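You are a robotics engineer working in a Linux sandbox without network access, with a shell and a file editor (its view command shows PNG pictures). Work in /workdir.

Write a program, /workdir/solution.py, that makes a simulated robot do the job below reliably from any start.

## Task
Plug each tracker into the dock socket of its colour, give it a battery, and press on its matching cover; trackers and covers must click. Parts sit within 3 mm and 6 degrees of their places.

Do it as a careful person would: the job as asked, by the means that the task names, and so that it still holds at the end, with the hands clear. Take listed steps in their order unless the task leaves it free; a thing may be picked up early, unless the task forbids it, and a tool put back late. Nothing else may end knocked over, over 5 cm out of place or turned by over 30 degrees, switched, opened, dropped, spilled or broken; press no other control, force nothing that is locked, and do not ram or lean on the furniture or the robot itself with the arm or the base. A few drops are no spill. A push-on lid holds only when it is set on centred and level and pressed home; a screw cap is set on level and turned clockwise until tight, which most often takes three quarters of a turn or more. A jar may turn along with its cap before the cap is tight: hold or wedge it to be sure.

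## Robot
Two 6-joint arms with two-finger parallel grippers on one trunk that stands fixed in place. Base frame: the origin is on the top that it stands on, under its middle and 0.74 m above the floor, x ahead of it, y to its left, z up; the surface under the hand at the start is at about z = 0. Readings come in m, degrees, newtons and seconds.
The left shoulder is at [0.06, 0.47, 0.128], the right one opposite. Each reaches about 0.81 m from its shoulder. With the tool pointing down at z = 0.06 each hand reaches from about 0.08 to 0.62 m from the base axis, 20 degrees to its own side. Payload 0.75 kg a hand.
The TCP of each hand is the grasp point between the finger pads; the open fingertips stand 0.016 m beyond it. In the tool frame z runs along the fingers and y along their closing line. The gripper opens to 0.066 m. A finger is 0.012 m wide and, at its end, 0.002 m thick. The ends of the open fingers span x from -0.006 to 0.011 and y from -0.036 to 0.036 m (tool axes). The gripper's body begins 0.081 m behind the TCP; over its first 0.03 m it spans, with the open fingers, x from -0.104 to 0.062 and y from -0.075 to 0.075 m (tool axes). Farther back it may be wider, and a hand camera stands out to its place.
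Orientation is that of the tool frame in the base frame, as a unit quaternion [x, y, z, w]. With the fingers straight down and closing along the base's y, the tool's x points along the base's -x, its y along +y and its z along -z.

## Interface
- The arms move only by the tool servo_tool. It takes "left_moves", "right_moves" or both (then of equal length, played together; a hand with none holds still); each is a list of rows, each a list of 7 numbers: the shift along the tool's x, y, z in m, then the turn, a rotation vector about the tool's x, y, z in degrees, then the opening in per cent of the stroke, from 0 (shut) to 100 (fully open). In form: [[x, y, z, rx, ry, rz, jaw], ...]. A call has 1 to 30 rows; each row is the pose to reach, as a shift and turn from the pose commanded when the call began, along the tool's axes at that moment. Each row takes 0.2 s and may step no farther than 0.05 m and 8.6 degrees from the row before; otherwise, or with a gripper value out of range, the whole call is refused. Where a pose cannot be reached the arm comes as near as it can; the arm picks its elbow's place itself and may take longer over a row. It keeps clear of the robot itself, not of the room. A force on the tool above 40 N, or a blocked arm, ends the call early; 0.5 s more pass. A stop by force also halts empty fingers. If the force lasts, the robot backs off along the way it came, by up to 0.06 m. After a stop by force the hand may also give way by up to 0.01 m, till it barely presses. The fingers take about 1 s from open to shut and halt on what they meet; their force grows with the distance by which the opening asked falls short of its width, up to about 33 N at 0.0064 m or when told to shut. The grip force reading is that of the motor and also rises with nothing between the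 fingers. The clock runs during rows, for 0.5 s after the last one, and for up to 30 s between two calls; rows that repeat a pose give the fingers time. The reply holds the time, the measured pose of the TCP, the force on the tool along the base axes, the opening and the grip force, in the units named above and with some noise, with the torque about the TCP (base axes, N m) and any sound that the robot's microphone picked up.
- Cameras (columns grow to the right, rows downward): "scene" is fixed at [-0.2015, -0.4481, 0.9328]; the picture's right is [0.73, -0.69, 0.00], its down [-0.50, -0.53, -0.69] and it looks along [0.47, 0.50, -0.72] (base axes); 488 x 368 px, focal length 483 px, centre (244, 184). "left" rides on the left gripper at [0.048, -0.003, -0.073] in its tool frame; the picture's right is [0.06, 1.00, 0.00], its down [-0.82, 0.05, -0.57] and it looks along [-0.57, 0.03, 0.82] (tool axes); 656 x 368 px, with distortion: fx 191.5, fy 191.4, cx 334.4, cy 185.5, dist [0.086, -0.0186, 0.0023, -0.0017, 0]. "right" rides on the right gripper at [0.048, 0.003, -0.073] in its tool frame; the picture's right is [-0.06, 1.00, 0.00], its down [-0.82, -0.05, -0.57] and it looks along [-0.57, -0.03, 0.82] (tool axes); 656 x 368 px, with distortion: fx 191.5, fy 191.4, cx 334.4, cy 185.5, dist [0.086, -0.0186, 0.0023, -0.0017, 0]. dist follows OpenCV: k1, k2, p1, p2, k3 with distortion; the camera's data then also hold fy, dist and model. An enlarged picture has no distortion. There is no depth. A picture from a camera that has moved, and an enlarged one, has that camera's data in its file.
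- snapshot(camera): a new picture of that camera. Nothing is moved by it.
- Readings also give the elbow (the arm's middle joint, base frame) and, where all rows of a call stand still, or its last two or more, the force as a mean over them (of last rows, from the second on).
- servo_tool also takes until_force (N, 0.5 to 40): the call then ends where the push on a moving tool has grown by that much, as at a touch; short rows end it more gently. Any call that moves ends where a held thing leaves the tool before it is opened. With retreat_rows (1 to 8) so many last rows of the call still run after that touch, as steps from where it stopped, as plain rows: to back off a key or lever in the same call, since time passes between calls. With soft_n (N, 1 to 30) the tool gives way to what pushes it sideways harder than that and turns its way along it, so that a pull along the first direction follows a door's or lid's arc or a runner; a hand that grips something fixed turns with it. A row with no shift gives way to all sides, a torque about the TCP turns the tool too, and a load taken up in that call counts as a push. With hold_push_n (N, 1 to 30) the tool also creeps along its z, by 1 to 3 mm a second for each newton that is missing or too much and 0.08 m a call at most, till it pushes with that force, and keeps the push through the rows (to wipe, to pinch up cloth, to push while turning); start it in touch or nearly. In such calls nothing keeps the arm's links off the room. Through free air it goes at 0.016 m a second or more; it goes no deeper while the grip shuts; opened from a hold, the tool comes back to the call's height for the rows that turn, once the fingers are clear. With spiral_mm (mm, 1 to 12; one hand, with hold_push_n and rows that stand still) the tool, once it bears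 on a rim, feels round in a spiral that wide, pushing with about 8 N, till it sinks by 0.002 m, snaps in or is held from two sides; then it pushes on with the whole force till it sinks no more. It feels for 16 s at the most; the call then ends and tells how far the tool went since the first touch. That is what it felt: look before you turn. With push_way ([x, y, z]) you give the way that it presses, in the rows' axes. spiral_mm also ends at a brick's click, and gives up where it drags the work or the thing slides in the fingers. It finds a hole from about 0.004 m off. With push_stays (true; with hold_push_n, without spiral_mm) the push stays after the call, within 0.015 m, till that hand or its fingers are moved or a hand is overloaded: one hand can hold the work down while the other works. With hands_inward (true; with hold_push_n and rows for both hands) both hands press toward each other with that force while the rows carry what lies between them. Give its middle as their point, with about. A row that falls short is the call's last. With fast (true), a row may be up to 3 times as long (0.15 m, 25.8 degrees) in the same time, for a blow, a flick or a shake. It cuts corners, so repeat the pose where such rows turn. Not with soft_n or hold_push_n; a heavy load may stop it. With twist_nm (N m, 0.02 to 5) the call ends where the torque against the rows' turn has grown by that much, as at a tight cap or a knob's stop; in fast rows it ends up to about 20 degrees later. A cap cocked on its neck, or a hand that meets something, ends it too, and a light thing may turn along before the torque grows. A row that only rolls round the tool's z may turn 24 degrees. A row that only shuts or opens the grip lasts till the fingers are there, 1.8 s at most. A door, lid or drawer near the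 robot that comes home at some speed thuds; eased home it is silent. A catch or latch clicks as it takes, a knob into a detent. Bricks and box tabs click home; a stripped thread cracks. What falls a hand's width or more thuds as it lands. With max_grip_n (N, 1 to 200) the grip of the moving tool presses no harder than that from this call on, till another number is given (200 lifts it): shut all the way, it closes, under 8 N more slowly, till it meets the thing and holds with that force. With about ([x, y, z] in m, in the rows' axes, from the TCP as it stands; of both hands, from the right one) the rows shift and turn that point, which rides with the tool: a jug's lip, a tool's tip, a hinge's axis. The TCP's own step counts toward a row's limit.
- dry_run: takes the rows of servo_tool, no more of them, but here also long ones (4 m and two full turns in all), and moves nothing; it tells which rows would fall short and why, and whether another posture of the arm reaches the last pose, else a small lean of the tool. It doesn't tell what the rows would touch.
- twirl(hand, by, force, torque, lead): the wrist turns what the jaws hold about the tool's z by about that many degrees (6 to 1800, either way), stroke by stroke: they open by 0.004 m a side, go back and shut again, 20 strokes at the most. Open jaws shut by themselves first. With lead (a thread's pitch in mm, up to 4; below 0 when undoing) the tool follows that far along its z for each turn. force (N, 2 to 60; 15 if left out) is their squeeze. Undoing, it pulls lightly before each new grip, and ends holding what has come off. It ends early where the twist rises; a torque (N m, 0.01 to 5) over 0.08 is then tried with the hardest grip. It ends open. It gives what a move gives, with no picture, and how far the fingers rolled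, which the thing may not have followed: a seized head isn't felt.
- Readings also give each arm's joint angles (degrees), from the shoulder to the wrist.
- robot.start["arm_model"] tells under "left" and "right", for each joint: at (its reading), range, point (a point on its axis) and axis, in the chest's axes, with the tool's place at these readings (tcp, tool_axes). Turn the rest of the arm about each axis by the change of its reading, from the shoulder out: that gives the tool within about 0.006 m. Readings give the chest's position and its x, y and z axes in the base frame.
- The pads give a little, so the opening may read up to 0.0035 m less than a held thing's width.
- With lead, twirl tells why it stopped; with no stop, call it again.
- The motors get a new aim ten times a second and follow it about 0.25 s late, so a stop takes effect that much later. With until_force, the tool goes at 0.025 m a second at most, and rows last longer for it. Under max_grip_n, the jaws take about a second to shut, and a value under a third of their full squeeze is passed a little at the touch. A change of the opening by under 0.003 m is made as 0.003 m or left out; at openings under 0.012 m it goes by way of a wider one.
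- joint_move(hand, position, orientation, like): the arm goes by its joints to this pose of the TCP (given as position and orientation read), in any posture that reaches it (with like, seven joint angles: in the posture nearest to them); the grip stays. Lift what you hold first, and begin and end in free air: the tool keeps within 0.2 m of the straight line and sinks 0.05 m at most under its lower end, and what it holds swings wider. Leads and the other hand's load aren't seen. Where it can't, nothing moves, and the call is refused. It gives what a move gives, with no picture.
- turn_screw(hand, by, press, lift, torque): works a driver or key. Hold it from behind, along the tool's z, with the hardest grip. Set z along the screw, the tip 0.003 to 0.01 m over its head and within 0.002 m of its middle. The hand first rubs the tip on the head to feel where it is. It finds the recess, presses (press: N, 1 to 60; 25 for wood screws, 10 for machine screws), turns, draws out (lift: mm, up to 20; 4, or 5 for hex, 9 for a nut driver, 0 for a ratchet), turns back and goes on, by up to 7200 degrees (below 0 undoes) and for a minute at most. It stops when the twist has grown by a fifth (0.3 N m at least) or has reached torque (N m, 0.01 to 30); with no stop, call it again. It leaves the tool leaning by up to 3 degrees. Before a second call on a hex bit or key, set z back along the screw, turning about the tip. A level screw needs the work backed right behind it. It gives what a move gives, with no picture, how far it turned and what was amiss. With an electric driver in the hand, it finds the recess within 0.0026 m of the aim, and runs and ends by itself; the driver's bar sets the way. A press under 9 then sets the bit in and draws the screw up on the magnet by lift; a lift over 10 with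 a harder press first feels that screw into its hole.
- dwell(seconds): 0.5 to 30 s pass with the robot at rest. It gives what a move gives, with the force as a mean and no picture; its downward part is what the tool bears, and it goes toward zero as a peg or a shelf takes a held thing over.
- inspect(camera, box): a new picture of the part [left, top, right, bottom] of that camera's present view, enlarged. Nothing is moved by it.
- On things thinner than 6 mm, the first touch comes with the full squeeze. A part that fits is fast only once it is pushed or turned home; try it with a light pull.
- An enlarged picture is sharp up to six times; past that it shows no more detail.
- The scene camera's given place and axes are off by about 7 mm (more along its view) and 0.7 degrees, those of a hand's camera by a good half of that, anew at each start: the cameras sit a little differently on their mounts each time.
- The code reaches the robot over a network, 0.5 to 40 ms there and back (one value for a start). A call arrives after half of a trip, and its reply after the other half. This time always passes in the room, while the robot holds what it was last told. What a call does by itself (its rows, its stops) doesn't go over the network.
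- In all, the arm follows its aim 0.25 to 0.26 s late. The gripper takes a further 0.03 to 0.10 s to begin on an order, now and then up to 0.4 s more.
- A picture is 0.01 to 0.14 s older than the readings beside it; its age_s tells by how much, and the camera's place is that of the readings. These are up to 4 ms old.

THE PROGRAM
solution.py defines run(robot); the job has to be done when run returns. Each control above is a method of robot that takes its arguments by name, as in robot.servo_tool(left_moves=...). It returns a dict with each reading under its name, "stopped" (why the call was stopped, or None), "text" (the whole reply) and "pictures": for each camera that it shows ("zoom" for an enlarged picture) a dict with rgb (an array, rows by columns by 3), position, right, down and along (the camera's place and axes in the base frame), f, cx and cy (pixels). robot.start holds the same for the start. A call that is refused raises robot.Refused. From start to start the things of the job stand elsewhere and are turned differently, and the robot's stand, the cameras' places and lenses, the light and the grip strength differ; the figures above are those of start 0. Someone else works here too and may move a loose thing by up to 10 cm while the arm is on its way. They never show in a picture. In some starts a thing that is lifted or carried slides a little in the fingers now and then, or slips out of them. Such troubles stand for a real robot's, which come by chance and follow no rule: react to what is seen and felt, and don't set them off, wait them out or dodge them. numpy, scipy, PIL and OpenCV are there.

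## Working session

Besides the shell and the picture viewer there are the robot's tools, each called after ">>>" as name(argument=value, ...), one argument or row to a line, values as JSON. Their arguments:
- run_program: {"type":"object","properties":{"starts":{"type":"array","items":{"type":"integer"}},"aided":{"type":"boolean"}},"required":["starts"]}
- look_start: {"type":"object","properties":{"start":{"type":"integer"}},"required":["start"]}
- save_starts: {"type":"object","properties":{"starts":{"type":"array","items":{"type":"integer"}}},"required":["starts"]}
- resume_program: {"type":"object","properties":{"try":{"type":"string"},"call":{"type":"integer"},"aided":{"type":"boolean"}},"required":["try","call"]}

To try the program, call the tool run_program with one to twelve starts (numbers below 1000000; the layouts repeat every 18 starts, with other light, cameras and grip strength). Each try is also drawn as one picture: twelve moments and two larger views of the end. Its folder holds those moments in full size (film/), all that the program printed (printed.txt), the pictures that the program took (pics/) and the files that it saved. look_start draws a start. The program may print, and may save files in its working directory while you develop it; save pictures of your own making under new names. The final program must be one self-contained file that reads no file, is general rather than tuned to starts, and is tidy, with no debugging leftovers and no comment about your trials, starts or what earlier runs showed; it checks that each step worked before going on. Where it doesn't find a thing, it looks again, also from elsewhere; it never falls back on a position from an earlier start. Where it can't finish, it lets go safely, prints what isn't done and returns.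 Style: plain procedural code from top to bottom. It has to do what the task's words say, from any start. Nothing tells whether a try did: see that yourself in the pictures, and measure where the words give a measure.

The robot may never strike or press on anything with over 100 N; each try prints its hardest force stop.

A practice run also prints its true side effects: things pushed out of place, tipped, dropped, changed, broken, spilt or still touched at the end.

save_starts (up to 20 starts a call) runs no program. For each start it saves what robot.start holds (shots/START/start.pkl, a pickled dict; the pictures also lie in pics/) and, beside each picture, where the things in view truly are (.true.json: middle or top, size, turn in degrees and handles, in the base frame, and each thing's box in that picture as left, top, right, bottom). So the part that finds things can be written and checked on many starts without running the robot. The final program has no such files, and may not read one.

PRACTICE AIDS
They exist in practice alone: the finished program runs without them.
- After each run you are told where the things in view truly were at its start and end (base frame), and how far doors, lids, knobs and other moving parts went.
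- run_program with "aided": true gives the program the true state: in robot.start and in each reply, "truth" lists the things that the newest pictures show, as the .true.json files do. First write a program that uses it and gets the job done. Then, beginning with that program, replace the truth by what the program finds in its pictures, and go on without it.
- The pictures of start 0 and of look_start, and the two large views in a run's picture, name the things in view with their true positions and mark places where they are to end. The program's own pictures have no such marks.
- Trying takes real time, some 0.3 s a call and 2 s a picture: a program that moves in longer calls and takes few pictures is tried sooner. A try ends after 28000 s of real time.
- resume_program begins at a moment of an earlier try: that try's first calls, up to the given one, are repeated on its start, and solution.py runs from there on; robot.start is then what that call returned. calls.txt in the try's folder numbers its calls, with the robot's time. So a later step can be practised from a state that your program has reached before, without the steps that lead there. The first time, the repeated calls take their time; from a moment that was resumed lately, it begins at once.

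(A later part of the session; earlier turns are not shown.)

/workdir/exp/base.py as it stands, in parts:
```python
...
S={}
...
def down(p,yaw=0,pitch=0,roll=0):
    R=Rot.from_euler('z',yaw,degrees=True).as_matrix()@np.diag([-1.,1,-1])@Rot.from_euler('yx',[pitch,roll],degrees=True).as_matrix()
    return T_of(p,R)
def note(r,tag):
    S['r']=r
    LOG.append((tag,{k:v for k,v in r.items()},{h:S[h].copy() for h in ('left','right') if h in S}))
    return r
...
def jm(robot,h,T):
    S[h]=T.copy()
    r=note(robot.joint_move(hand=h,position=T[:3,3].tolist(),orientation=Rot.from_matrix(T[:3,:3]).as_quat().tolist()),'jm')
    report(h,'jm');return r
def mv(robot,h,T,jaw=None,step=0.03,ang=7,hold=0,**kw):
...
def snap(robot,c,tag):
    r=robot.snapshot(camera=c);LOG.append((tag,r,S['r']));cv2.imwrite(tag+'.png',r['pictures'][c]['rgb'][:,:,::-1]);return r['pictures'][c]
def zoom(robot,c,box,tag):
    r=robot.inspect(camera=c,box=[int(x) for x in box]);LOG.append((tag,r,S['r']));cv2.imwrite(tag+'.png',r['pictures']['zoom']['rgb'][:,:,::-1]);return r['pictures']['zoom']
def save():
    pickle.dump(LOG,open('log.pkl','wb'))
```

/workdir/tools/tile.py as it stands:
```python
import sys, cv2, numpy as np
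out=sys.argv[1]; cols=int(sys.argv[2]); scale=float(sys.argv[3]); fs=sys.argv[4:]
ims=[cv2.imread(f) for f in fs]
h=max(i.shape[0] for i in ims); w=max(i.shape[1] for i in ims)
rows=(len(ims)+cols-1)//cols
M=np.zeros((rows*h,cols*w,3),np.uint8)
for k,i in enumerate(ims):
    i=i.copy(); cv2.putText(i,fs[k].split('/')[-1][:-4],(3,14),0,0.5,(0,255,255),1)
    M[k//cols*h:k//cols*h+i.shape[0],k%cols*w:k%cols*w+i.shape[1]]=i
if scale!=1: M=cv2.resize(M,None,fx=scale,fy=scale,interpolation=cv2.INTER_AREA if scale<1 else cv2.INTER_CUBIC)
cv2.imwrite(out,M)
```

View /workdir/view/a.png

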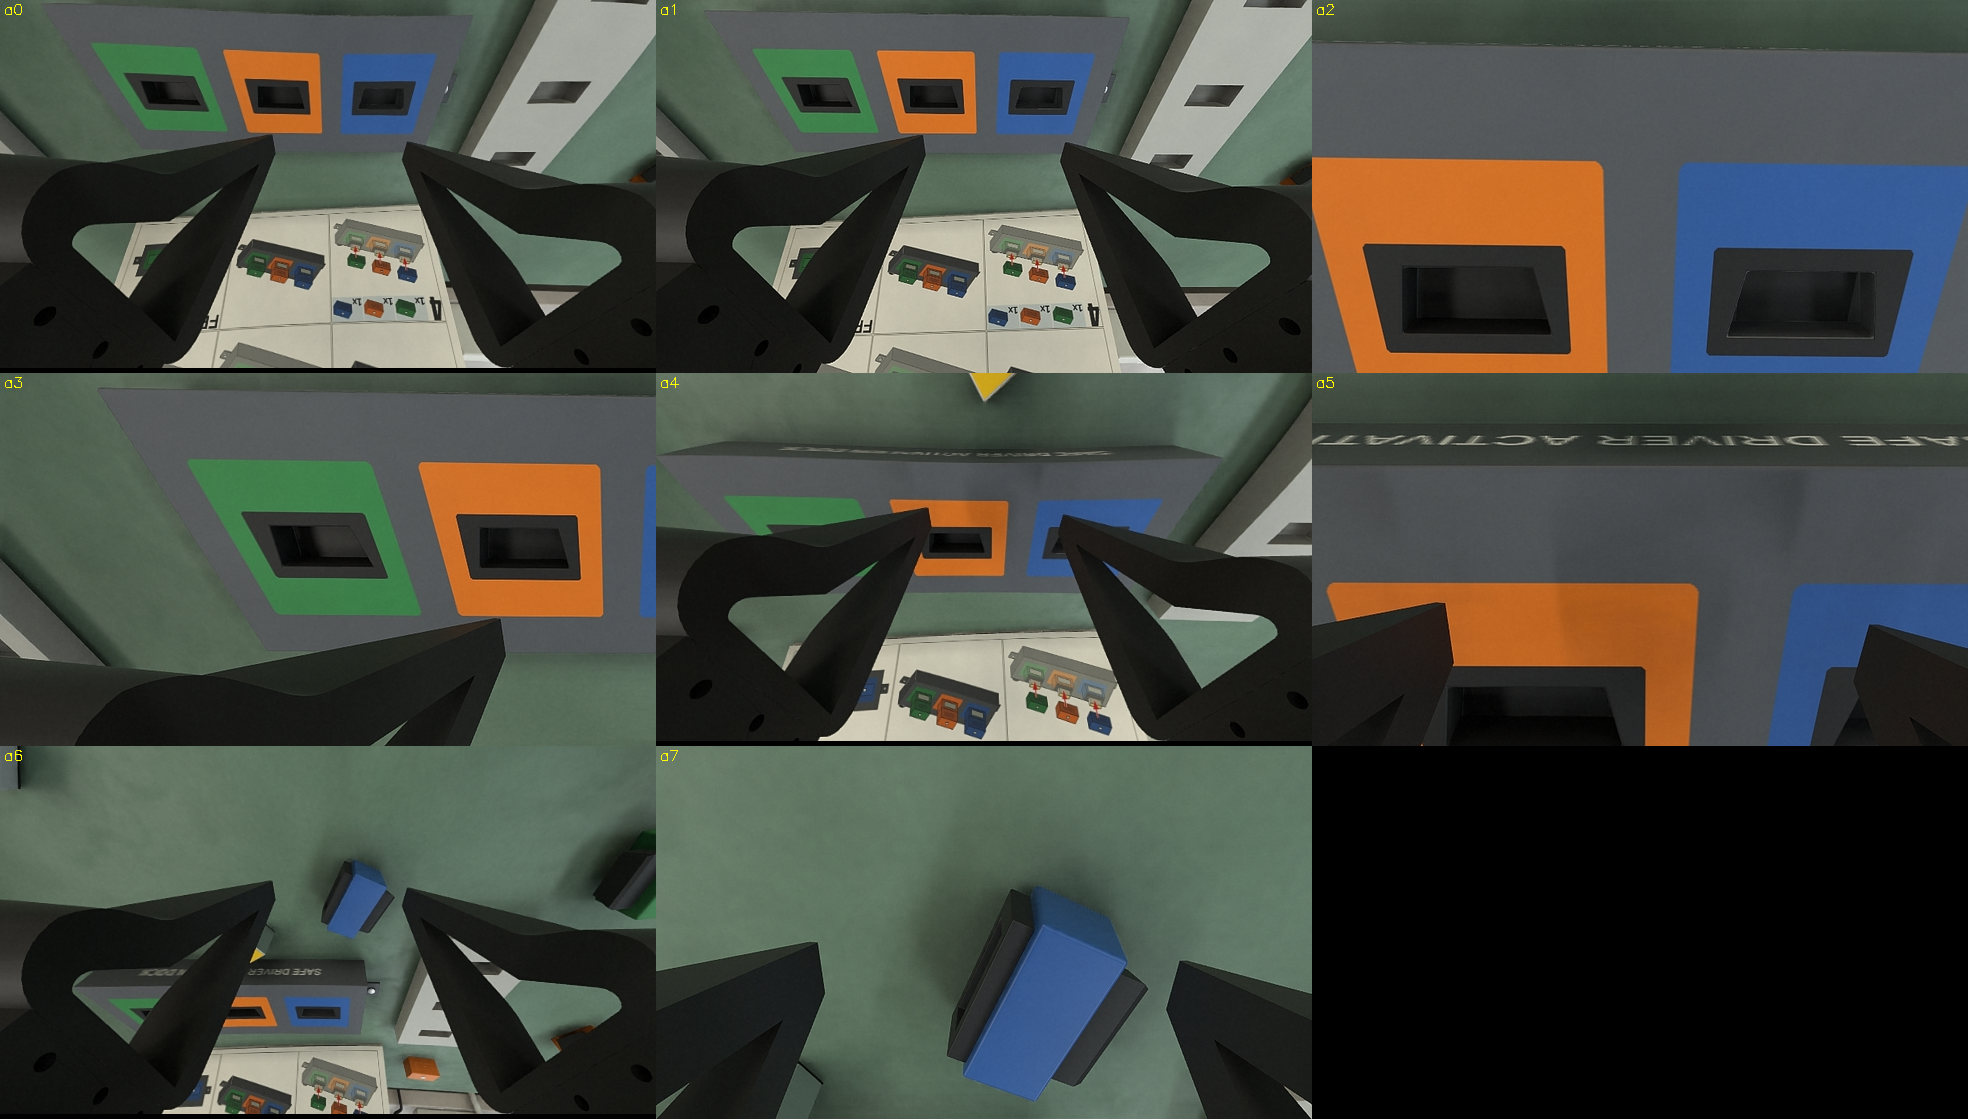

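```bash
cd /workdir; cat exp/base.py > solution.py; cat >> solution.py <<'E'
def proj(p,X):
    v=np.asarray(X)-p['position'];x=v@p['right']/(v@p['along']);y=v@p['down']/(v@p['along'])
    if 'dist' in p:
        r2=x*x+y*y;k=1+p['dist'][0]*r2+p['dist'][1]*r2*r2;x*=k;y*=k
    return np.array([p['cx']+p['f']*x,p['cy']+p['f']*y])
def run(robot):
    note(robot.start,'start')
    sc=robot.start['pictures']['scene']
    jm(robot,'left',down([0.25,0.25,0.15]))
    jm(robot,'right',down([0.35,-0.3,0.2]))
    k=0
    for yaw in (-133,-88,-43,47):
        mv(robot,'left',down([0.25,0.25,0.15],(yaw-88)/2 if yaw==-133 else yaw-40))
        mv(robot,'left',down([0.25,0.25,0.15],yaw))
        c=proj(sc,[0.25,0.25,0.24])
        zoom(robot,'scene',[c[0]-85,c[1]-64,c[0]+85,c[1]+64],f'g{k}');k+=1
    mv(robot,'left',down([0.25,0.25,0.15],0))
    for j in (100,80,60,40,20,0,50):
        mv(robot,'left',S['left'],jaw=j,hold=3)
        snap(robot,'left',f'f{j}')
        zoom(robot,'left',[224,100,444,224],f'fz{j}')
    mv(robot,'left',S['left'],jaw=100,hold=3)
    k=0
    for p,yaw,pitch,roll in [([0.31,0.08,0.12],0,0,0),([0.33,0.03,0.12],0,20,0),([0.33,0.03,0.12],0,-20,0),([0.33,0.03,0.12],0,0,20),([0.33,0.06,0.12],0,0,-20),([0.33,0.04,0.12],-45,0,0),([0.33,0.04,0.12],-90,0,0),([0.33,0.04,0.12],-135,0,0),([0.33,0.04,0.12],-180,0,0),([0.33,0.04,0.12],-90,0,0),([0.33,0.04,0.12],0,0,0),([0.33,0.04,0.12],45,0,0),([0.33,0.04,0.12],90,0,0),([0.33,0.04,0.2],0,0,0),([0.33,0.2,0.25],0,0,0),([0.2,0.2,0.2],0,0,0),([0.33,-0.02,0.12],0,0,0),([0.33,0.04,0.12],0,-40,0)]:
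        mv(robot,'left',down(p,yaw,pitch,roll),hold=2)
        zoom(robot,'left',[0,0,656,368],f'd{k}');k+=1
    save()
E
```

```text
(no output)
```

>>> run_program(
  starts=[0],
  aided=true,
)

```text
start 0: the program ran to its end; ended at 76 s after 73 calls; force stops 0; side effects: none; picture: runs/005_start0/film.png
truly, at the start (base frame, m): backup battery middle [0.123, -0.024, 0.016], turned 138.0 degrees; backup battery middle [0.249, 0.08, 0.016], turned -56.0 degrees; backup battery middle [0.483, -0.245, 0.016], turned -105.0 degrees; blue tracker middle [0.205, 0.171, 0.014], turned -24.0 degrees; blue tracker cover middle [0.332, 0.531, 0.013], turned 31.0 degrees; orange tracker middle [0.425, 0.485, 0.014], turned 156.0 degrees; orange tracker cover middle [0.556, 0.308, 0.013], turned 81.0 degrees; green tracker middle [0.186, 0.358, 0.014], turned -170.0 degrees; green tracker cover middle [0.283, 0.465, 0.013], turned 12.0 degrees; battery holder middle [0.335, -0.25, 0.01], turned -90.0 degrees; tracker holder middle [0.335, 0.285, 0.011], turned -90.0 degrees
truly, at the end (base frame, m): backup battery middle [0.123, -0.024, 0.016], turned 138.0 degrees; backup battery middle [0.249, 0.08, 0.016], turned -56.0 degrees; backup battery middle [0.483, -0.245, 0.016], turned -105.0 degrees; blue tracker middle [0.205, 0.171, 0.014], turned -24.0 degrees; blue tracker cover middle [0.332, 0.531, 0.013], turned 31.0 degrees; orange tracker middle [0.425, 0.485, 0.014], turned 156.0 degrees; orange tracker cover middle [0.556, 0.308, 0.013], turned 81.0 degrees; green tracker middle [0.186, 0.358, 0.014], turned -170.0 degrees; green tracker cover middle [0.283, 0.465, 0.013], turned 12.0 degrees; battery holder middle [0.335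, -0.25, 0.01], turned -90.0 degrees; leaflet middle [0.599, 0.029, 0.133], turned -86.0 degrees; tracker holder middle [0.335, 0.285, 0.011], turned -90.0 degrees

mv t 26.7 cmd [0.25 0.25 0.15] err mm [-1.   1.  -2.8] deg [0.46 0.34 0.11] F [-2.6, 3.2, -2.1] w 0.013 None
mv t 28.4 cmd [0.25 0.25 0.15] err mm [-1.   1.  -2.9] deg [0.46 0.34 0.11] F [0.4, 0.6, -0.1] w 0.0 None
mv t 30.2 cmd [0.25 0.25 0.15] err mm [-1.   1.1 -3. ] deg [0.46 0.34 0.11] F [-1.2, 0.3, 0.5] w 0.033 None
mv t 32.0 cmd [0.25 0.25 0.15] err mm [-1.   1.  -2.9] deg [0.46 0.34 0.11] F [-2.4, 3.7, -0.6] w 0.0659 None
mv t 34.3 cmd [0.31 0.08 0.12] err mm [ 0.   4.2 -5.4] deg [0.92 0.46 0.11] F [-9.9, 16.0, -3.7] w 0.0659 None
mv t 35.9 cmd [0.33 0.03 0.12] err mm [-1.6  0.5 -7.8] deg [ 1.09  0.39 -0.42] F [-19.4, 24.6, -6.3] w 0.0659 None
mv t 38.1 cmd [0.33 0.03 0.12] err mm [ -0.6   1.7 -24.1] deg [ 2.34  1.58 -0.05] F [11.0, -20.7, 0.3] w 0.0659 None
mv t 40.0 cmd [0.33 0.03 0.12] err mm [ -2.2   0.9 -22.5] deg [ 2.51  1.47 -0.26] F [12.8, -18.2, 0.3] w 0.0659 None
mv t 42.2 cmd [0.33 0.06 0.12] err mm [-0.3  2.5 -6.6] deg [0.62 0.75 0.36] F [-12.5, 23.7, -4.3] w 0.0659 None
mv t 44.8 cmd [0.33 0.04 0.12] err mm [ -1.3   1.1 -23.7] deg [ 2.42  1.35 -0.03] F [9.6, -16.6, -1.2] w 0.0659 None
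mv t 47.2 cmd [0.33 0.04 0.12] err mm [ -1.4   1.1 -23.6] deg [2.35 1.54 0.16] F [5.0, -7.8, -3.9] w 0.0659 None
mv t 49.6 cmd [0.33 0.04 0.12] err mm [ -1.7   1.4 -22.7] deg [ 2.37  1.48 -0.08] F [2.8, -6.8, -3.5] w 0.0659 None
mv t 51.9 cmd [0.33 0.04 0.12] err mm [ -1.7   1.7 -22.1] deg [2.29 1.49 0.23] F [7.7, -12.5, -2.9] w 0.0659 None
mv t 55.5 cmd [0.33 0.04 0.12] err mm [ -1.4   1.4 -21.5] deg [ 2.19  1.38 -0.32] F [4.2, -8.1, -1.8] w 0.0659 None
mv t 59.1 cmd [0.33 0.04 0.12] err mm [ -1.2   1.8 -20.5] deg [ 2.06  1.37 -0.11] F [9.7, -16.8, 1.4] w 0.0659 None
mv t 61.5 cmd [0.33 0.04 0.12] err mm [ -1.2   1.9 -20.2] deg [ 2.05  1.34 -0.18] F [7.2, -11.5, -0.6] w 0.0659 None
mv t 63.8 cmd [0.33 0.04 0.12] err mm [ -0.9   1.3 -19.9] deg [ 2.03  1.22 -0.32] F [0.1, 0.3, -5.4] w 0.0659 None
mv t 67.4 cmd [0.33 0.04 0.2 ] err mm [  0.2  -0.5 -15.7] deg [1.6  1.15 0.  ] F [-8.3, 13.7, -9.9] w 0.0659 None
mv t 69.5 cmd [0.33 0.2  0.25] err mm [  3.7  -6.3 -13.5] deg [ 1.15  1.37 -0.11] F [12.0, -14.1, 5.4] w 0.0659 None
mv t 71.5 cmd [0.2 0.2 0.2] err mm [ 0.9 -0.5 -8.9] deg [1.6  0.92 0.  ] F [7.8, -13.0, 5.4] w 0.0659 None
mv t 74.3 cmd [ 0.33 -0.02  0.12] err mm [-2.2  0.1 -9.1] deg [ 0.92  0.46 -0.11] F [-16.1, 28.9, -7.7] w 0.0659 None
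mv t 76.5 cmd [0.33 0.04 0.12] err mm [  0.4   2.8 -21.8] deg [2.46 0.95 0.28] F [6.8, -19.8, -1.8] w 0.0659 None
```

```bash
cd /workdir; python3 tools/tile.py view/a.png 4 1 runs/005_start0/g[0-3].png; python3 tools/tile.py view/b.png 3 0.75 runs/005_start0/f{100,40,0}.png runs/005_start0/fz{100,40,0}.png
```

```text
(no output)
```

View /workdir/view/a.png

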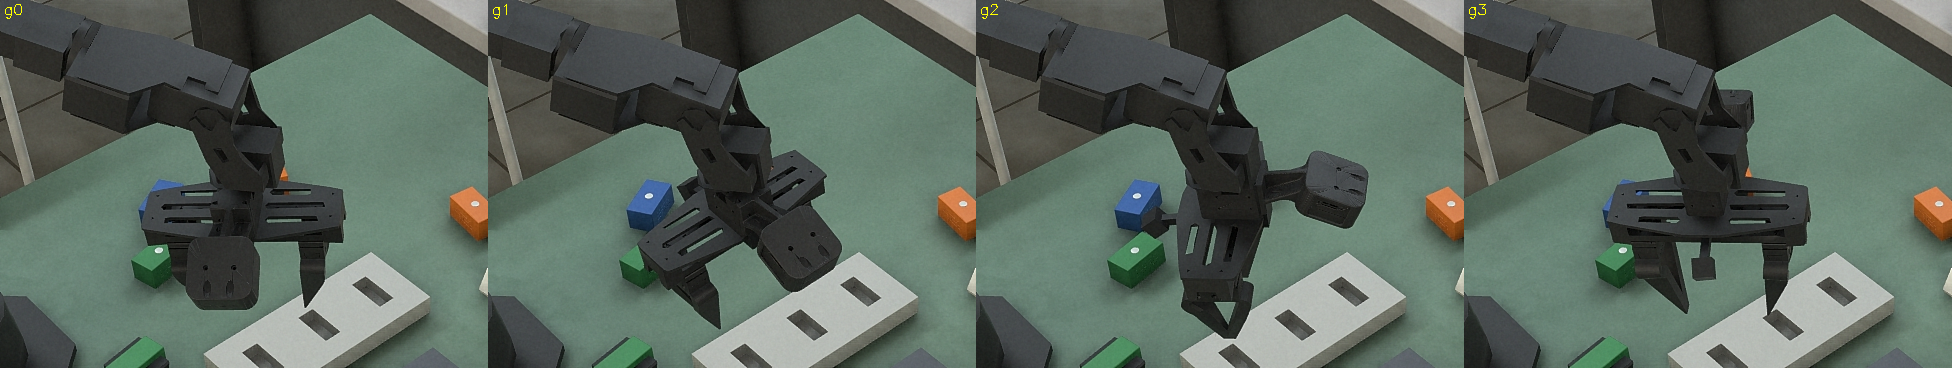

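View /workdir/view/b.png

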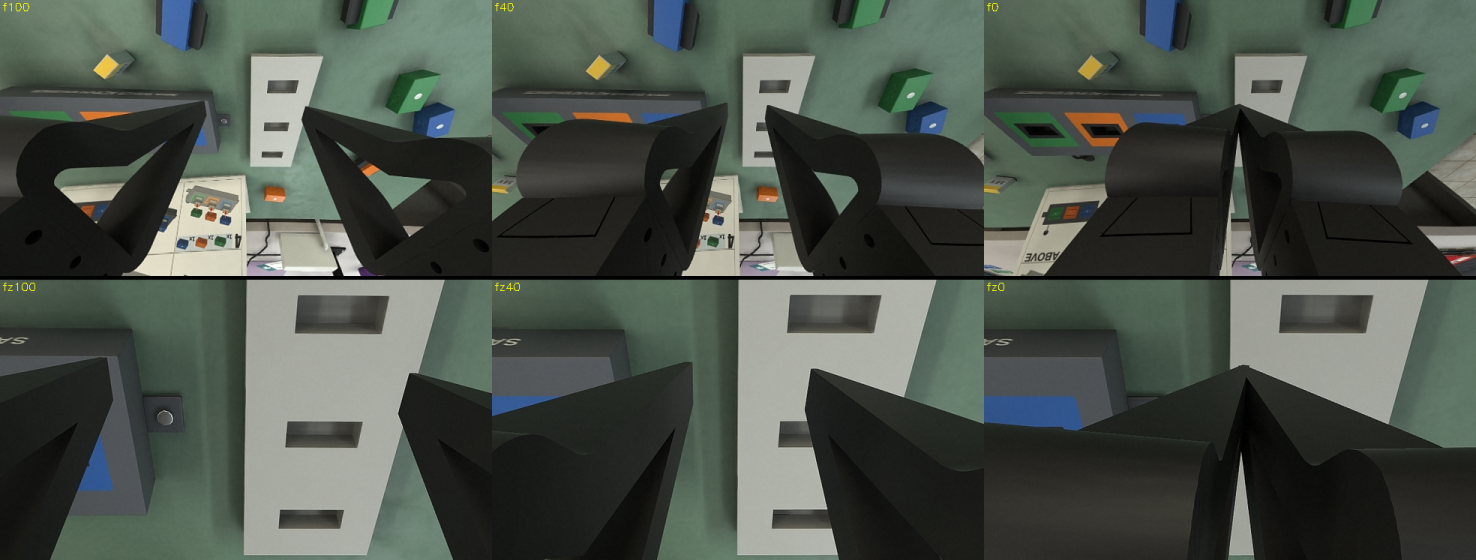

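```bash
cd /workdir; python3 tools/tile.py view/a.png 4 0.7 runs/005_start0/d{0,1,2,3,5,6,8,12,13,14,15,17}.png
cat > tools/jstat.py <<'E'
import pickle,numpy as np,sys
from scipy.spatial.transform import Rotation as Rot
sys.path.insert(0,'exp')
def ik(T,h):
    s=1 if h=='left' else -1
    W=T[:3,3]-0.2*T[:3,2]-np.array([0.06,0.47*s,0.128])
    a=np.arctan2(W[1],W[0]);r=np.hypot(W[0],W[1]);L1=np.hypot(.06,.3);L2=.3;d=np.hypot(r,W[2])
    b=np.arctan2(r,W[2])-np.arccos(np.clip((L1*L1+d*d-L2*L2)/(2*L1*d),-1,1))
    q2=b-np.arctan2(.06,.3);f=np.arctan2(r-L1*np.sin(b),W[2]-L1*np.cos(b))
    M=(Rot.from_euler('ZY',[a,f]).as_matrix()).T@T[:3,:3]
    q6=np.arccos(M[2,2]);q5=np.arctan2(M[1,2],M[0,2]);q7=np.arctan2(M[2,1],-M[2,0])
    return np.degrees([-s*a,q2,f-q2,-s*q5,q6,-s*q7])
if __name__=='__main__':
  L=pickle.load(open(sys.argv[1],'rb'));prev=None
  np.set_printoptions(precision=2,suppress=True,linewidth=200)
  for tag,r,c in L:
    if tag in('mv','jm','dw') and 'left' in c:
        T=np.eye(4);T[:3,3]=r['left_position'];T[:3,:3]=Rot.from_quat(r['left_orientation']).as_matrix()
        qc=ik(c['left'],'left');q=np.array(r['left_joint angles'])[[0,1,3,4,5,6]];qr=ik(T,'left')
        print(tag,'dcmd',(qc-prev) if prev is not None else None,'err',qr-qc,'q',q)
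        prev=qc
E
python3 tools/jstat.py runs/004_start0/log.pkl;python3 tools/jstat.py runs/005_start0/log.pkl | tail -18
```

```text
jm dcmd None err [-0.21 -0.16 -0.14 -0.15  0.24 -0.08] q [ 22.3  -8.4 104.6  -0.2  83.8  22.4]
mv dcmd [ 30.4   30.2  -28.15   0.    -2.05  30.4 ] err [-0.11 -0.26  1.52 -0.07 -0.6  -0.1 ] q [52.8 21.7 78.  -0.1 81.  52.7]
mv dcmd [-0.1   0.12 -0.19  0.    0.07 -0.1 ] err [ 0.04  0.08  1.11 -0.07 -0.53  0.05] q [52.8 22.2 77.4 -0.1 81.2 52.8]
mv dcmd [-0.1   0.12 -0.19  0.    0.07 -0.1 ] err [ 0.13 -0.02  1.24 -0.07 -0.56  0.14] q [52.8 22.2 77.4 -0.1 81.2 52.8]
mv dcmd [-0.1   0.12 -0.19  0.    0.07 -0.1 ] err [ 0.22  0.04  1.13 -0.07 -0.51  0.23] q [52.8 22.4 77.1 -0.1 81.3 52.8]
mv dcmd [-0.1   0.12 -0.2   0.    0.07 -0.1 ] err [ 0.26  0.08  1.11 -0.07 -0.53  0.27] q [52.8 22.5 76.8 -0.1 81.4 52.7]
mv dcmd [ 0.1  -0.12  0.2   0.   -0.07  0.1 ] err [ 0.15  0.22  0.88 -0.07 -0.43  0.16] q [52.7 22.6 76.8 -0.1 81.4 52.7]
mv dcmd [ 0.1  -0.12  0.19  0.   -0.07  0.1 ] err [ 0.04  0.35  0.66 -0.07 -0.35  0.05] q [52.7 22.6 76.8 -0.1 81.4 52.7]
mv dcmd [ 0.1  -0.12  0.19  0.   -0.07  0.1 ] err [-0.06  0.48  0.47 -0.07 -0.28 -0.05] q [52.7 22.6 76.8 -0.1 81.4 52.7]
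mv dcmd [ 0.1  -0.12  0.19  0.   -0.07  0.1 ] err [-0.18  0.63  0.25  0.02 -0.15 -0.18] q [52.8 22.6 76.8 -0.1 81.4 52.7]
mv dcmd [ 0.2  -0.25  0.38 -0.   -0.14  0.2 ] err [-0.13  0.86  0.07 -0.12 -0.01 -0.11] q [52.9 22.6 77.  -0.1 81.4 52.9]
mv dcmd [-0.07 -0.16  0.25 -0.   -0.09 -0.07] err [-0.05  1.02 -0.13 -0.12  0.04 -0.03] q [52.9 22.6 77.  -0.1 81.4 52.9]
mv dcmd [-0.07 -0.16  0.25  0.   -0.09 -0.07] err [-0.    1.15  0.04 -0.14  0.13  0.02] q [52.9 22.6 77.4 -0.1 81.4 52.9]
mv dcmd [-0.15 -0.32  0.5  -0.   -0.18 -0.15] err [ 0.17  1.5  -0.08 -0.12  0.07  0.19] q [52.9 22.6 77.9 -0.1 81.1 52.9]
mv dcmd [ 0.08  0.16 -0.25  0.    0.09  0.08] err [ 0.04  1.34  0.21 -0.03  0.01  0.05] q [52.9 22.6 77.9 -0.1 81.1 52.9]
mv dcmd [ 0.08  0.16 -0.25  0.    0.09  0.08] err [-0.02  1.16  0.48 -0.03 -0.08 -0.02] q [52.9 22.5 77.9 -0.1 81.1 52.9]
mv dcmd [ 0.15  0.32 -0.5  -0.    0.18  0.15] err [-0.19  0.89  0.75 -0.05 -0.24 -0.19] q [52.9 22.5 77.8 -0.1 81.1 52.9]
mv dcmd [ 0.15  0.33 -0.51  0.    0.18  0.15] err [-0.24  0.49  1.01 -0.1  -0.43 -0.22] q [53.  22.5 77.4 -0.1 81.2 53. ]
mv dcmd [ 0.   -0.03 -0.15 -0.    0.18 -0.  ] err [-0.18  0.55  0.97 -0.09 -0.45 -0.16] q [53.  22.6 77.2  0.  81.4 53. ]
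mv dcmd [ 0.   -0.06 -0.3   0.    0.35  0.  ] err [-0.16  0.56  0.94 -0.09 -0.43 -0.14] q [53.  22.6 76.8  0.  81.8 53. ]
mv dcmd [ 0.   -0.06 -0.3  -0.    0.35  0.  ] err [-0.18  0.7   0.8  -0.09 -0.42 -0.17] q [53.  22.6 76.5  0.  82.1 53. ]
mv dcmd [ 0.   -0.1  -0.61  0.    0.71  0.  ] err [-0.18  0.75  1.07 -0.07 -0.58 -0.17] q [53.1 22.6 76.1  0.  82.7 53. ]
mv dcmd [ 0.   -0.09 -0.62 -0.    0.72  0.  ] err [-0.11  0.93  0.98 -0.12 -0.42 -0.1 ] q [53.1 22.6 75.4  0.  83.5 53. ]
mv dcmd [ 0.    0.05  0.31 -0.   -0.36 -0.  ] err [-0.16  0.85  0.45 -0.05  0.1  -0.15] q [53.1 22.6 75.2  0.  83.6 53.1]
mv dcmd [ 0.    0.05  0.31  0.   -0.36  0.  ] err [-0.15  0.83  0.15 -0.09  0.09 -0.14] q [53.1 22.6 75.2  0.  83.2 53.1]
mv dcmd [ 0.    0.05  0.31  0.   -0.36  0.  ] err [-0.12  0.71  0.13 -0.14 -0.08 -0.1 ] q [53.1 22.6 75.4  0.  82.8 53.1]
mv dcmd [ 0.    0.11  0.6   0.   -0.71 -0.  ] err [-0.11  0.56  0.35 -0.14 -0.15 -0.09] q [53.1 22.6 76.2  0.  82.1 53.1]
mv dcmd [ 0.    0.12  0.59  0.   -0.71  0.  ] err [-0.15  0.51  0.38 -0.05 -0.07 -0.14] q [53.1 22.6 76.9  0.  81.4 53.1]
dw dcmd [0. 0. 0. 0. 0. 0.] err [-0.07  0.55  0.52 -0.12 -0.15 -0.05] q [53.1 22.6 77.1  0.  81.3 53.1]
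mv dcmd [  3.77   2.45   9.73  -0.   -12.18   3.77] err [-0.19  0.09  0.03 -0.03  0.13 -0.07] q [56.8 24.6 86.3  0.  69.4 56.8]
mv dcmd [ 0.   -3.57 -8.19  0.   11.75  0.  ] err [-0.12  2.26  1.2  -0.13 -0.54  0.02] q [56.9 23.2 79.4  0.  80.4 56.9]
mv dcmd [ 11.2  -23.82  36.45   0.   -12.63  11.2 ] err [-0.07  1.98 -0.45 -0.16  0.39  0.11] q [ 68.1  -0.9 114.1  -0.1  68.7  68.2]
mv dcmd [ 0.    4.36  5.43  0.   -9.78  0.  ] err [ 0.08 -0.06 -0.46 -0.17  0.58  0.17] q [ 68.3   1.4 119.6  -0.1  59.1  68.2]
mv dcmd [  8.15  33.22 -37.44   0.     4.23   8.15] err [-0.23  0.24  0.68 -0.11  0.1  -0.09] q [57.1 22.8 80.2  0.  78.  57.1]
mv dcmd [ -4.9   22.84 -37.03  16.23  26.14  -2.58] err [ 0.25  0.86 -0.01 -0.37  0.3  -0.11] q [ 52.7  46.1  42.6  15.9 104.3  54.6]
mv dcmd [ 12.95 -18.17  31.84 -35.44 -33.21  15.75] err [-0.2   2.55  0.15  0.52 -0.03 -0.38] q [ 65.2  29.8  74.3 -18.7  71.   70.1]
mv dcmd [-11.39  -4.89   7.89  32.66 -11.13 -21.7 ] err [ 0.24  2.53 -0.14 -0.37  0.48  0.2 ] q [54.2 24.8 82.1 13.1 60.3 49. ]
mv dcmd [  6.56  21.08 -36.1  -23.62  48.05  10.11] err [-0.26  0.28  0.89  0.39 -0.24  0.16] q [ 60.3  43.7  47.   -9.7 107.6  59. ]
mv dcmd [ -2.69 -11.41  17.87  10.17 -23.78 -46.04] err [ 0.11  2.59  0.15 -0.14  0.03  0.1 ] q [58.  34.6 64.1  0.  84.1 12.9]
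mv dcmd [  0.   0.   0.   0.   0. -45.] err [0.04 2.61 0.11 0.06 0.1  0.2 ] q [ 57.9  34.5  64.3   0.   84.  -32. ]
mv dcmd [  0.   0.   0.   0.   0. -45.] err [ 0.08  2.46  0.18 -0.01  0.14  0.  ] q [ 57.9  34.4  64.2   0.   84.2 -77.2]
mv dcmd [  0.   0.   0.   0.   0. -45.] err [0.04 2.34 0.28 0.05 0.11 0.26] q [  57.9   34.4   64.2    0.    84.2 -121.8]
mv dcmd [ 0.  0.  0.  0.  0. 90.] err [ 0.05  2.29  0.24 -0.    0.05 -0.27] q [ 57.9  34.3  64.2   0.   84.2 -32.4]
mv dcmd [ 0.  0.  0.  0.  0. 90.] err [-0.02  2.12  0.35  0.06  0.01 -0.14] q [57.9 34.2 64.2  0.1 84.1 57.7]
mv dcmd [ 0.  0.  0.  0.  0. 45.] err [-0.02  2.06  0.38  0.05  0.01 -0.21] q [ 57.9  34.1  64.3   0.1  84.1 102.7]
mv dcmd [ 0.  0.  0.  0.  0. 45.] err [ 0.03  2.14  0.19 -0.05  0.03 -0.29] q [ 57.9  34.   64.3   0.1  84.  147.4]
mv dcmd [  0.     0.74 -16.6    0.    15.86 -90.  ] err [-0.03  1.53  0.41  0.12  0.02 -0.02] q [57.9 34.1 48.   0.1 99.8 57.8]
mv dcmd [-12.88 -28.16  32.8   -0.    -4.64 -12.88] err [ 0.19  2.46 -0.59  0.17 -0.09  0.08] q [45.2  7.  79.6  0.1 95.2 45.1]
mv dcmd [ 17.59 -14.63  26.38  -0.   -11.76  17.59] err [-0.15  1.58  0.1   0.07  0.17 -0.16] q [ 62.5  -8.5 106.7   0.1  83.7  62.4]
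mv dcmd [ -1.45  57.51 -70.27  -0.    12.76  -1.45] err [ 0.21  0.66  0.51 -0.04 -0.15  0.09] q [61.3 48.1 36.8  0.1 96.1 61.2]
mv dcmd [ 10.65 -24.31  51.57 -43.51 -33.78  29.29] err [-0.18  2.37  0.21  0.17  0.07 -0.01] q [ 71.6  25.6  87.9 -43.2  62.6  90.3]
```

View /workdir/view/a.png

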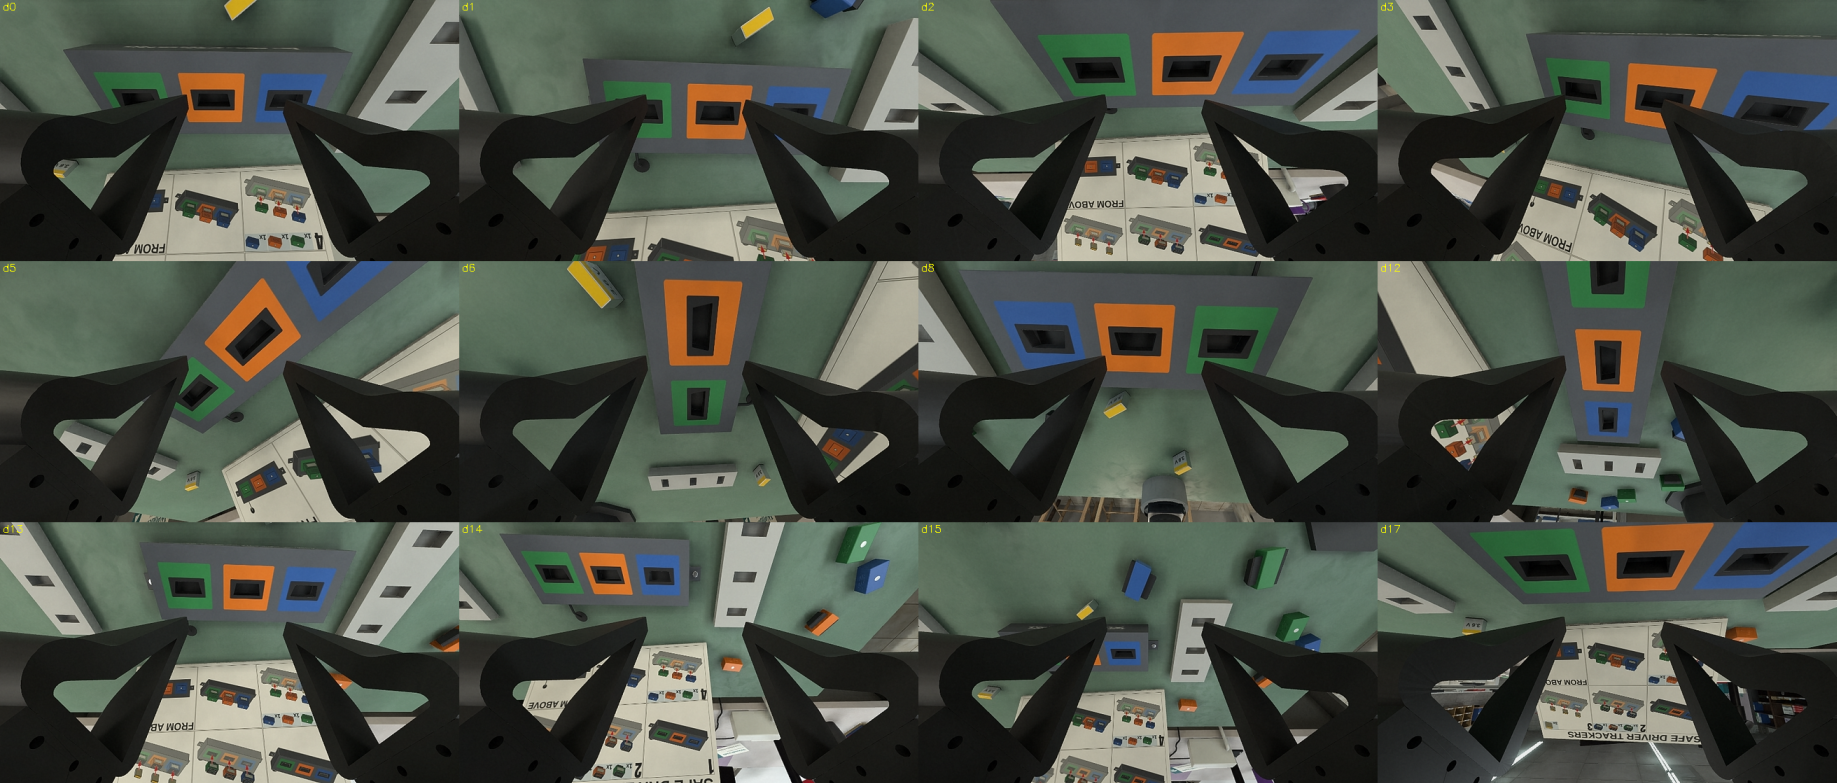

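```bash
cd /workdir; cat >> exp/base.py <<'E'
def proj(p,X):
    v=np.asarray(X)-p['position'];x=v@p['right']/(v@p['along']);y=v@p['down']/(v@p['along'])
    if 'dist' in p:
        r2=x*x+y*y;k=1+p['dist'][0]*r2+p['dist'][1]*r2*r2;x*=k;y*=k
    return np.array([p['cx']+p['f']*x,p['cy']+p['f']*y])
E
cat exp/base.py > solution.py; cat >> solution.py <<'E'
def orbit(robot,h,name,c,yaws,pitch,half,back=0.07):
    first=True
    for k,yaw in enumerate(yaws):
        T=down(c,yaw,pitch)
        T[:3,3]+=T[:3,:3]@np.array([-0.01,0,-back])
        if first:
            U=T.copy();U[2,3]=0.17;jm(robot,h,U);first=False
        mv(robot,h,T,hold=1)
        p=snap(robot,h,f'{name}s{k}')
        u=proj(p,c)
        im=p['rgb'].astype(float)+8;sat=im.max(2)/im.min(2)
        m=(sat>1.9)&(im.max(2)>60);ys,xs=np.nonzero(m);ok=np.hypot(xs-u[0],ys-u[1])<55
        if ok.sum()>20:u=np.array([xs[ok].mean(),ys[ok].mean()])
        zoom(robot,h,[u[0]-half*1.76,max(0,u[1]-half),u[0]+half*1.76,max(0,u[1]-half)+2*half],f'{name}{k}')
    U=S[h].copy();U[2,3]=0.17;mv(robot,h,U)
def run(robot):
    note(robot.start,'start')
    orbit(robot,'left','t',[0.425,0.485,0.014],[-114,-80,-24,30,66,100],30,48,0.06)
    orbit(robot,'left','u',[0.425,0.485,0.014],[-114,-24,66],0,52,0.06)
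    orbit(robot,'left','c',[0.332,0.531,0.013],[-90,-20,60],15,48,0.06)
    orbit(robot,'right','b',[0.483,-0.245,0.016],[-60,-15,30,75],20,40,0.06)
    jm(robot,'right',down([0.35,-0.4,0.25]))
    jm(robot,'left',down([0.34,0.10,0.15]))
    mv(robot,'left',down([0.33,0.037,0.11]))
    zoom(robot,'left',[274,30,394,100],'s0')
    zoom(robot,'left',[0,0,656,368],'s1')
    save()
E
```

```text
(no output)
```

>>> run_program(
  starts=[0],
  aided=true,
)

```text
start 0: the program ran to its end; ended at 57 s after 61 calls; force stops 1, the hardest at 40 N; side effects: none; picture: runs/006_start0/film.png
truly, at the start (base frame, m): backup battery middle [0.123, -0.024, 0.016], turned 138.0 degrees; backup battery middle [0.249, 0.08, 0.016], turned -56.0 degrees; backup battery middle [0.483, -0.245, 0.016], turned -105.0 degrees; blue tracker middle [0.205, 0.171, 0.014], turned -24.0 degrees; blue tracker cover middle [0.332, 0.531, 0.013], turned 31.0 degrees; orange tracker middle [0.425, 0.485, 0.014], turned 156.0 degrees; orange tracker cover middle [0.556, 0.308, 0.013], turned 81.0 degrees; green tracker middle [0.186, 0.358, 0.014], turned -170.0 degrees; green tracker cover middle [0.283, 0.465, 0.013], turned 12.0 degrees; battery holder middle [0.335, -0.25, 0.01], turned -90.0 degrees; tracker holder middle [0.335, 0.285, 0.011], turned -90.0 degrees
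truly, at the end (base frame, m): backup battery middle [0.123, -0.024, 0.016], turned 138.0 degrees; backup battery middle [0.249, 0.08, 0.016], turned -56.0 degrees; backup battery middle [0.483, -0.245, 0.016], turned -105.0 degrees; blue tracker middle [0.205, 0.171, 0.014], turned -24.0 degrees; blue tracker cover middle [0.332, 0.531, 0.013], turned 31.0 degrees; orange tracker middle [0.46, 0.399, 0.014], turned 152.0 degrees; green tracker middle [0.186, 0.358, 0.014], turned -170.0 degrees; green tracker cover middle [0.283, 0.465, 0.013], turned 12.0 degrees; leaflet middle [0.547, 0.079, 0.134], turned -100.0 degrees; tracker holder middle [0.335, 0.285, 0.011], turned -90.0 degrees; battery holder middle [0.335, -0.25, 0.01], turned -90.0 degrees
.1] deg [-0.92  2.34 -0.06] F [-0.1, -1.0, -9.4] w 0.0659 None
jm t 18.8 cmd [0.4209 0.4759 0.17  ] err mm [ -2.9   0.6 -15.6] deg [-0.28  2.96  0.59] F [0.5, 0.2, -5.3] w 0.0659 None
mv t 20.4 cmd [0.4209 0.4759 0.074 ] err mm [-0.7  0.3 -0.3] deg [-0.03  0.25  0.17] F [3.2, -0.2, 6.3] w 0.0659 None
mv t 23.8 cmd [0.4341 0.4809 0.074 ] err mm [-4.8 -1.1 -3.8] deg [ 0.12  0.56 -0.49] F [-14.1, -1.3, -1.5] w 0.0659 None
mv t 27.3 cmd [0.4291 0.4941 0.074 ] err mm [-0.5 -0.3 -4.3] deg [ 0.07  0.73 -0.34] F [6.3, 0.4, 4.0] w 0.0659 None
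mv t 28.7 cmd [0.4291 0.4941 0.17  ] err mm [ -3.3  -0.1 -17.9] deg [ 0.03  2.48 -0.02] F [-0.3, 0.2, -8.9] w 0.0659 None
jm t 31.3 cmd [0.332  0.5058 0.17  ] err mm [ 1.3  0.4 -6.8] deg [-0.29  1.3   0.66] F [14.0, 0.7, 2.7] w 0.0659 None
mv t 32.9 cmd [0.332  0.5058 0.0684] err mm [ 1.1 -0.5  1.4] deg [-0.21 -0.04  0.32] F [2.1, 1.1, 7.7] w 0.0659 None
mv t 35.7 cmd [0.3557 0.5224 0.0684] err mm [-3.1 -1.5 -3.1] deg [-0.26  0.58 -0.41] F [-13.1, -2.7, -1.3] w 0.0659 None
mv t 39.0 cmd [0.3446 0.5528 0.0684] err mm [-1.7 -1.  -9.3] deg [-0.79  1.76 -0.54] F [13.1, 4.9, -2.4] w 0.0659 None
mv t 40.5 cmd [0.3446 0.5528 0.17  ] err mm [  0.3  -0.9 -11.7] deg [-1.11  2.16 -0.19] F [0.5, 0.4, -8.7] w 0.0659 None
jm t 42.2 cmd [ 0.498  -0.2709  0.17  ] err mm [-1.2 -3.  -6.9] deg [-0.56  0.51  0.33] F [-21.9, -6.5, -7.6] w 0.0659 None
mv t 43.7 cmd [ 0.498  -0.2709  0.069 ] err mm [-0.6 -2.5 -2.9] deg [-0.45  0.34  0.04] F [3.5, 0.9, 5.7] w 0.0659 None
mv t 46.0 cmd [ 0.5119 -0.2527  0.069 ] err mm [-1.5 -1.7 -6.2] deg [-0.45  0.86 -0.07] F [-15.8, -6.2, 0.0] w 0.0659 None
mv t 48.2 cmd [ 0.5089 -0.23    0.069 ] err mm [ 0.3 -2.9 -7. ] deg [-0.33  0.77 -0.67] F [-29.8, -16.7, -3.9] w 0.0659 None
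mv t 50.5 cmd [ 0.4907 -0.2161  0.069 ] err mm [ -0.6  -5.6 -26.2] deg [-1.9  2.6 -4.1] F [-14.7, -9.9, -3.3] w 0.0659 stopped in row 8 (right hand): the force on the tool passed its limit at 40 N (the readings are from after the stop); the commanded pose is now the measured one
mv t 52.0 cmd [ 0.4907 -0.2161  0.17  ] err mm [  3.2  -4.1 -25.7] deg [-1.59  2.44 -4.74] F [-25.5, -18.3, -8.5] w 0.0659 None
jm t 54.1 cmd [ 0.35 -0.4   0.25] err mm [ 2.6  1.5 -8. ] deg [-0.57  1.72  0.34] F [13.1, 4.2, 8.2] w 0.0659 None
jm t 56.3 cmd [0.34 0.1  0.15] err mm [-2.2  4.  -6. ] deg [1.03 1.03 0.11] F [-10.8, 15.1, -3.9] w 0.0659 None
mv t 57.4 cmd [0.33  0.037 0.11 ] err mm [-2.8  6.2 -4.5] deg [1.15 0.92 0.  ] F [-10.7, 18.0, -3.2] w 0.0659 None
```

```bash
cd /workdir; python3 tools/tile.py view/a.png 4 0.75 runs/006_start0/{t[0-5],u[0-2],c[0-2],b[0-3]}.png
```

```text
(no output)
```

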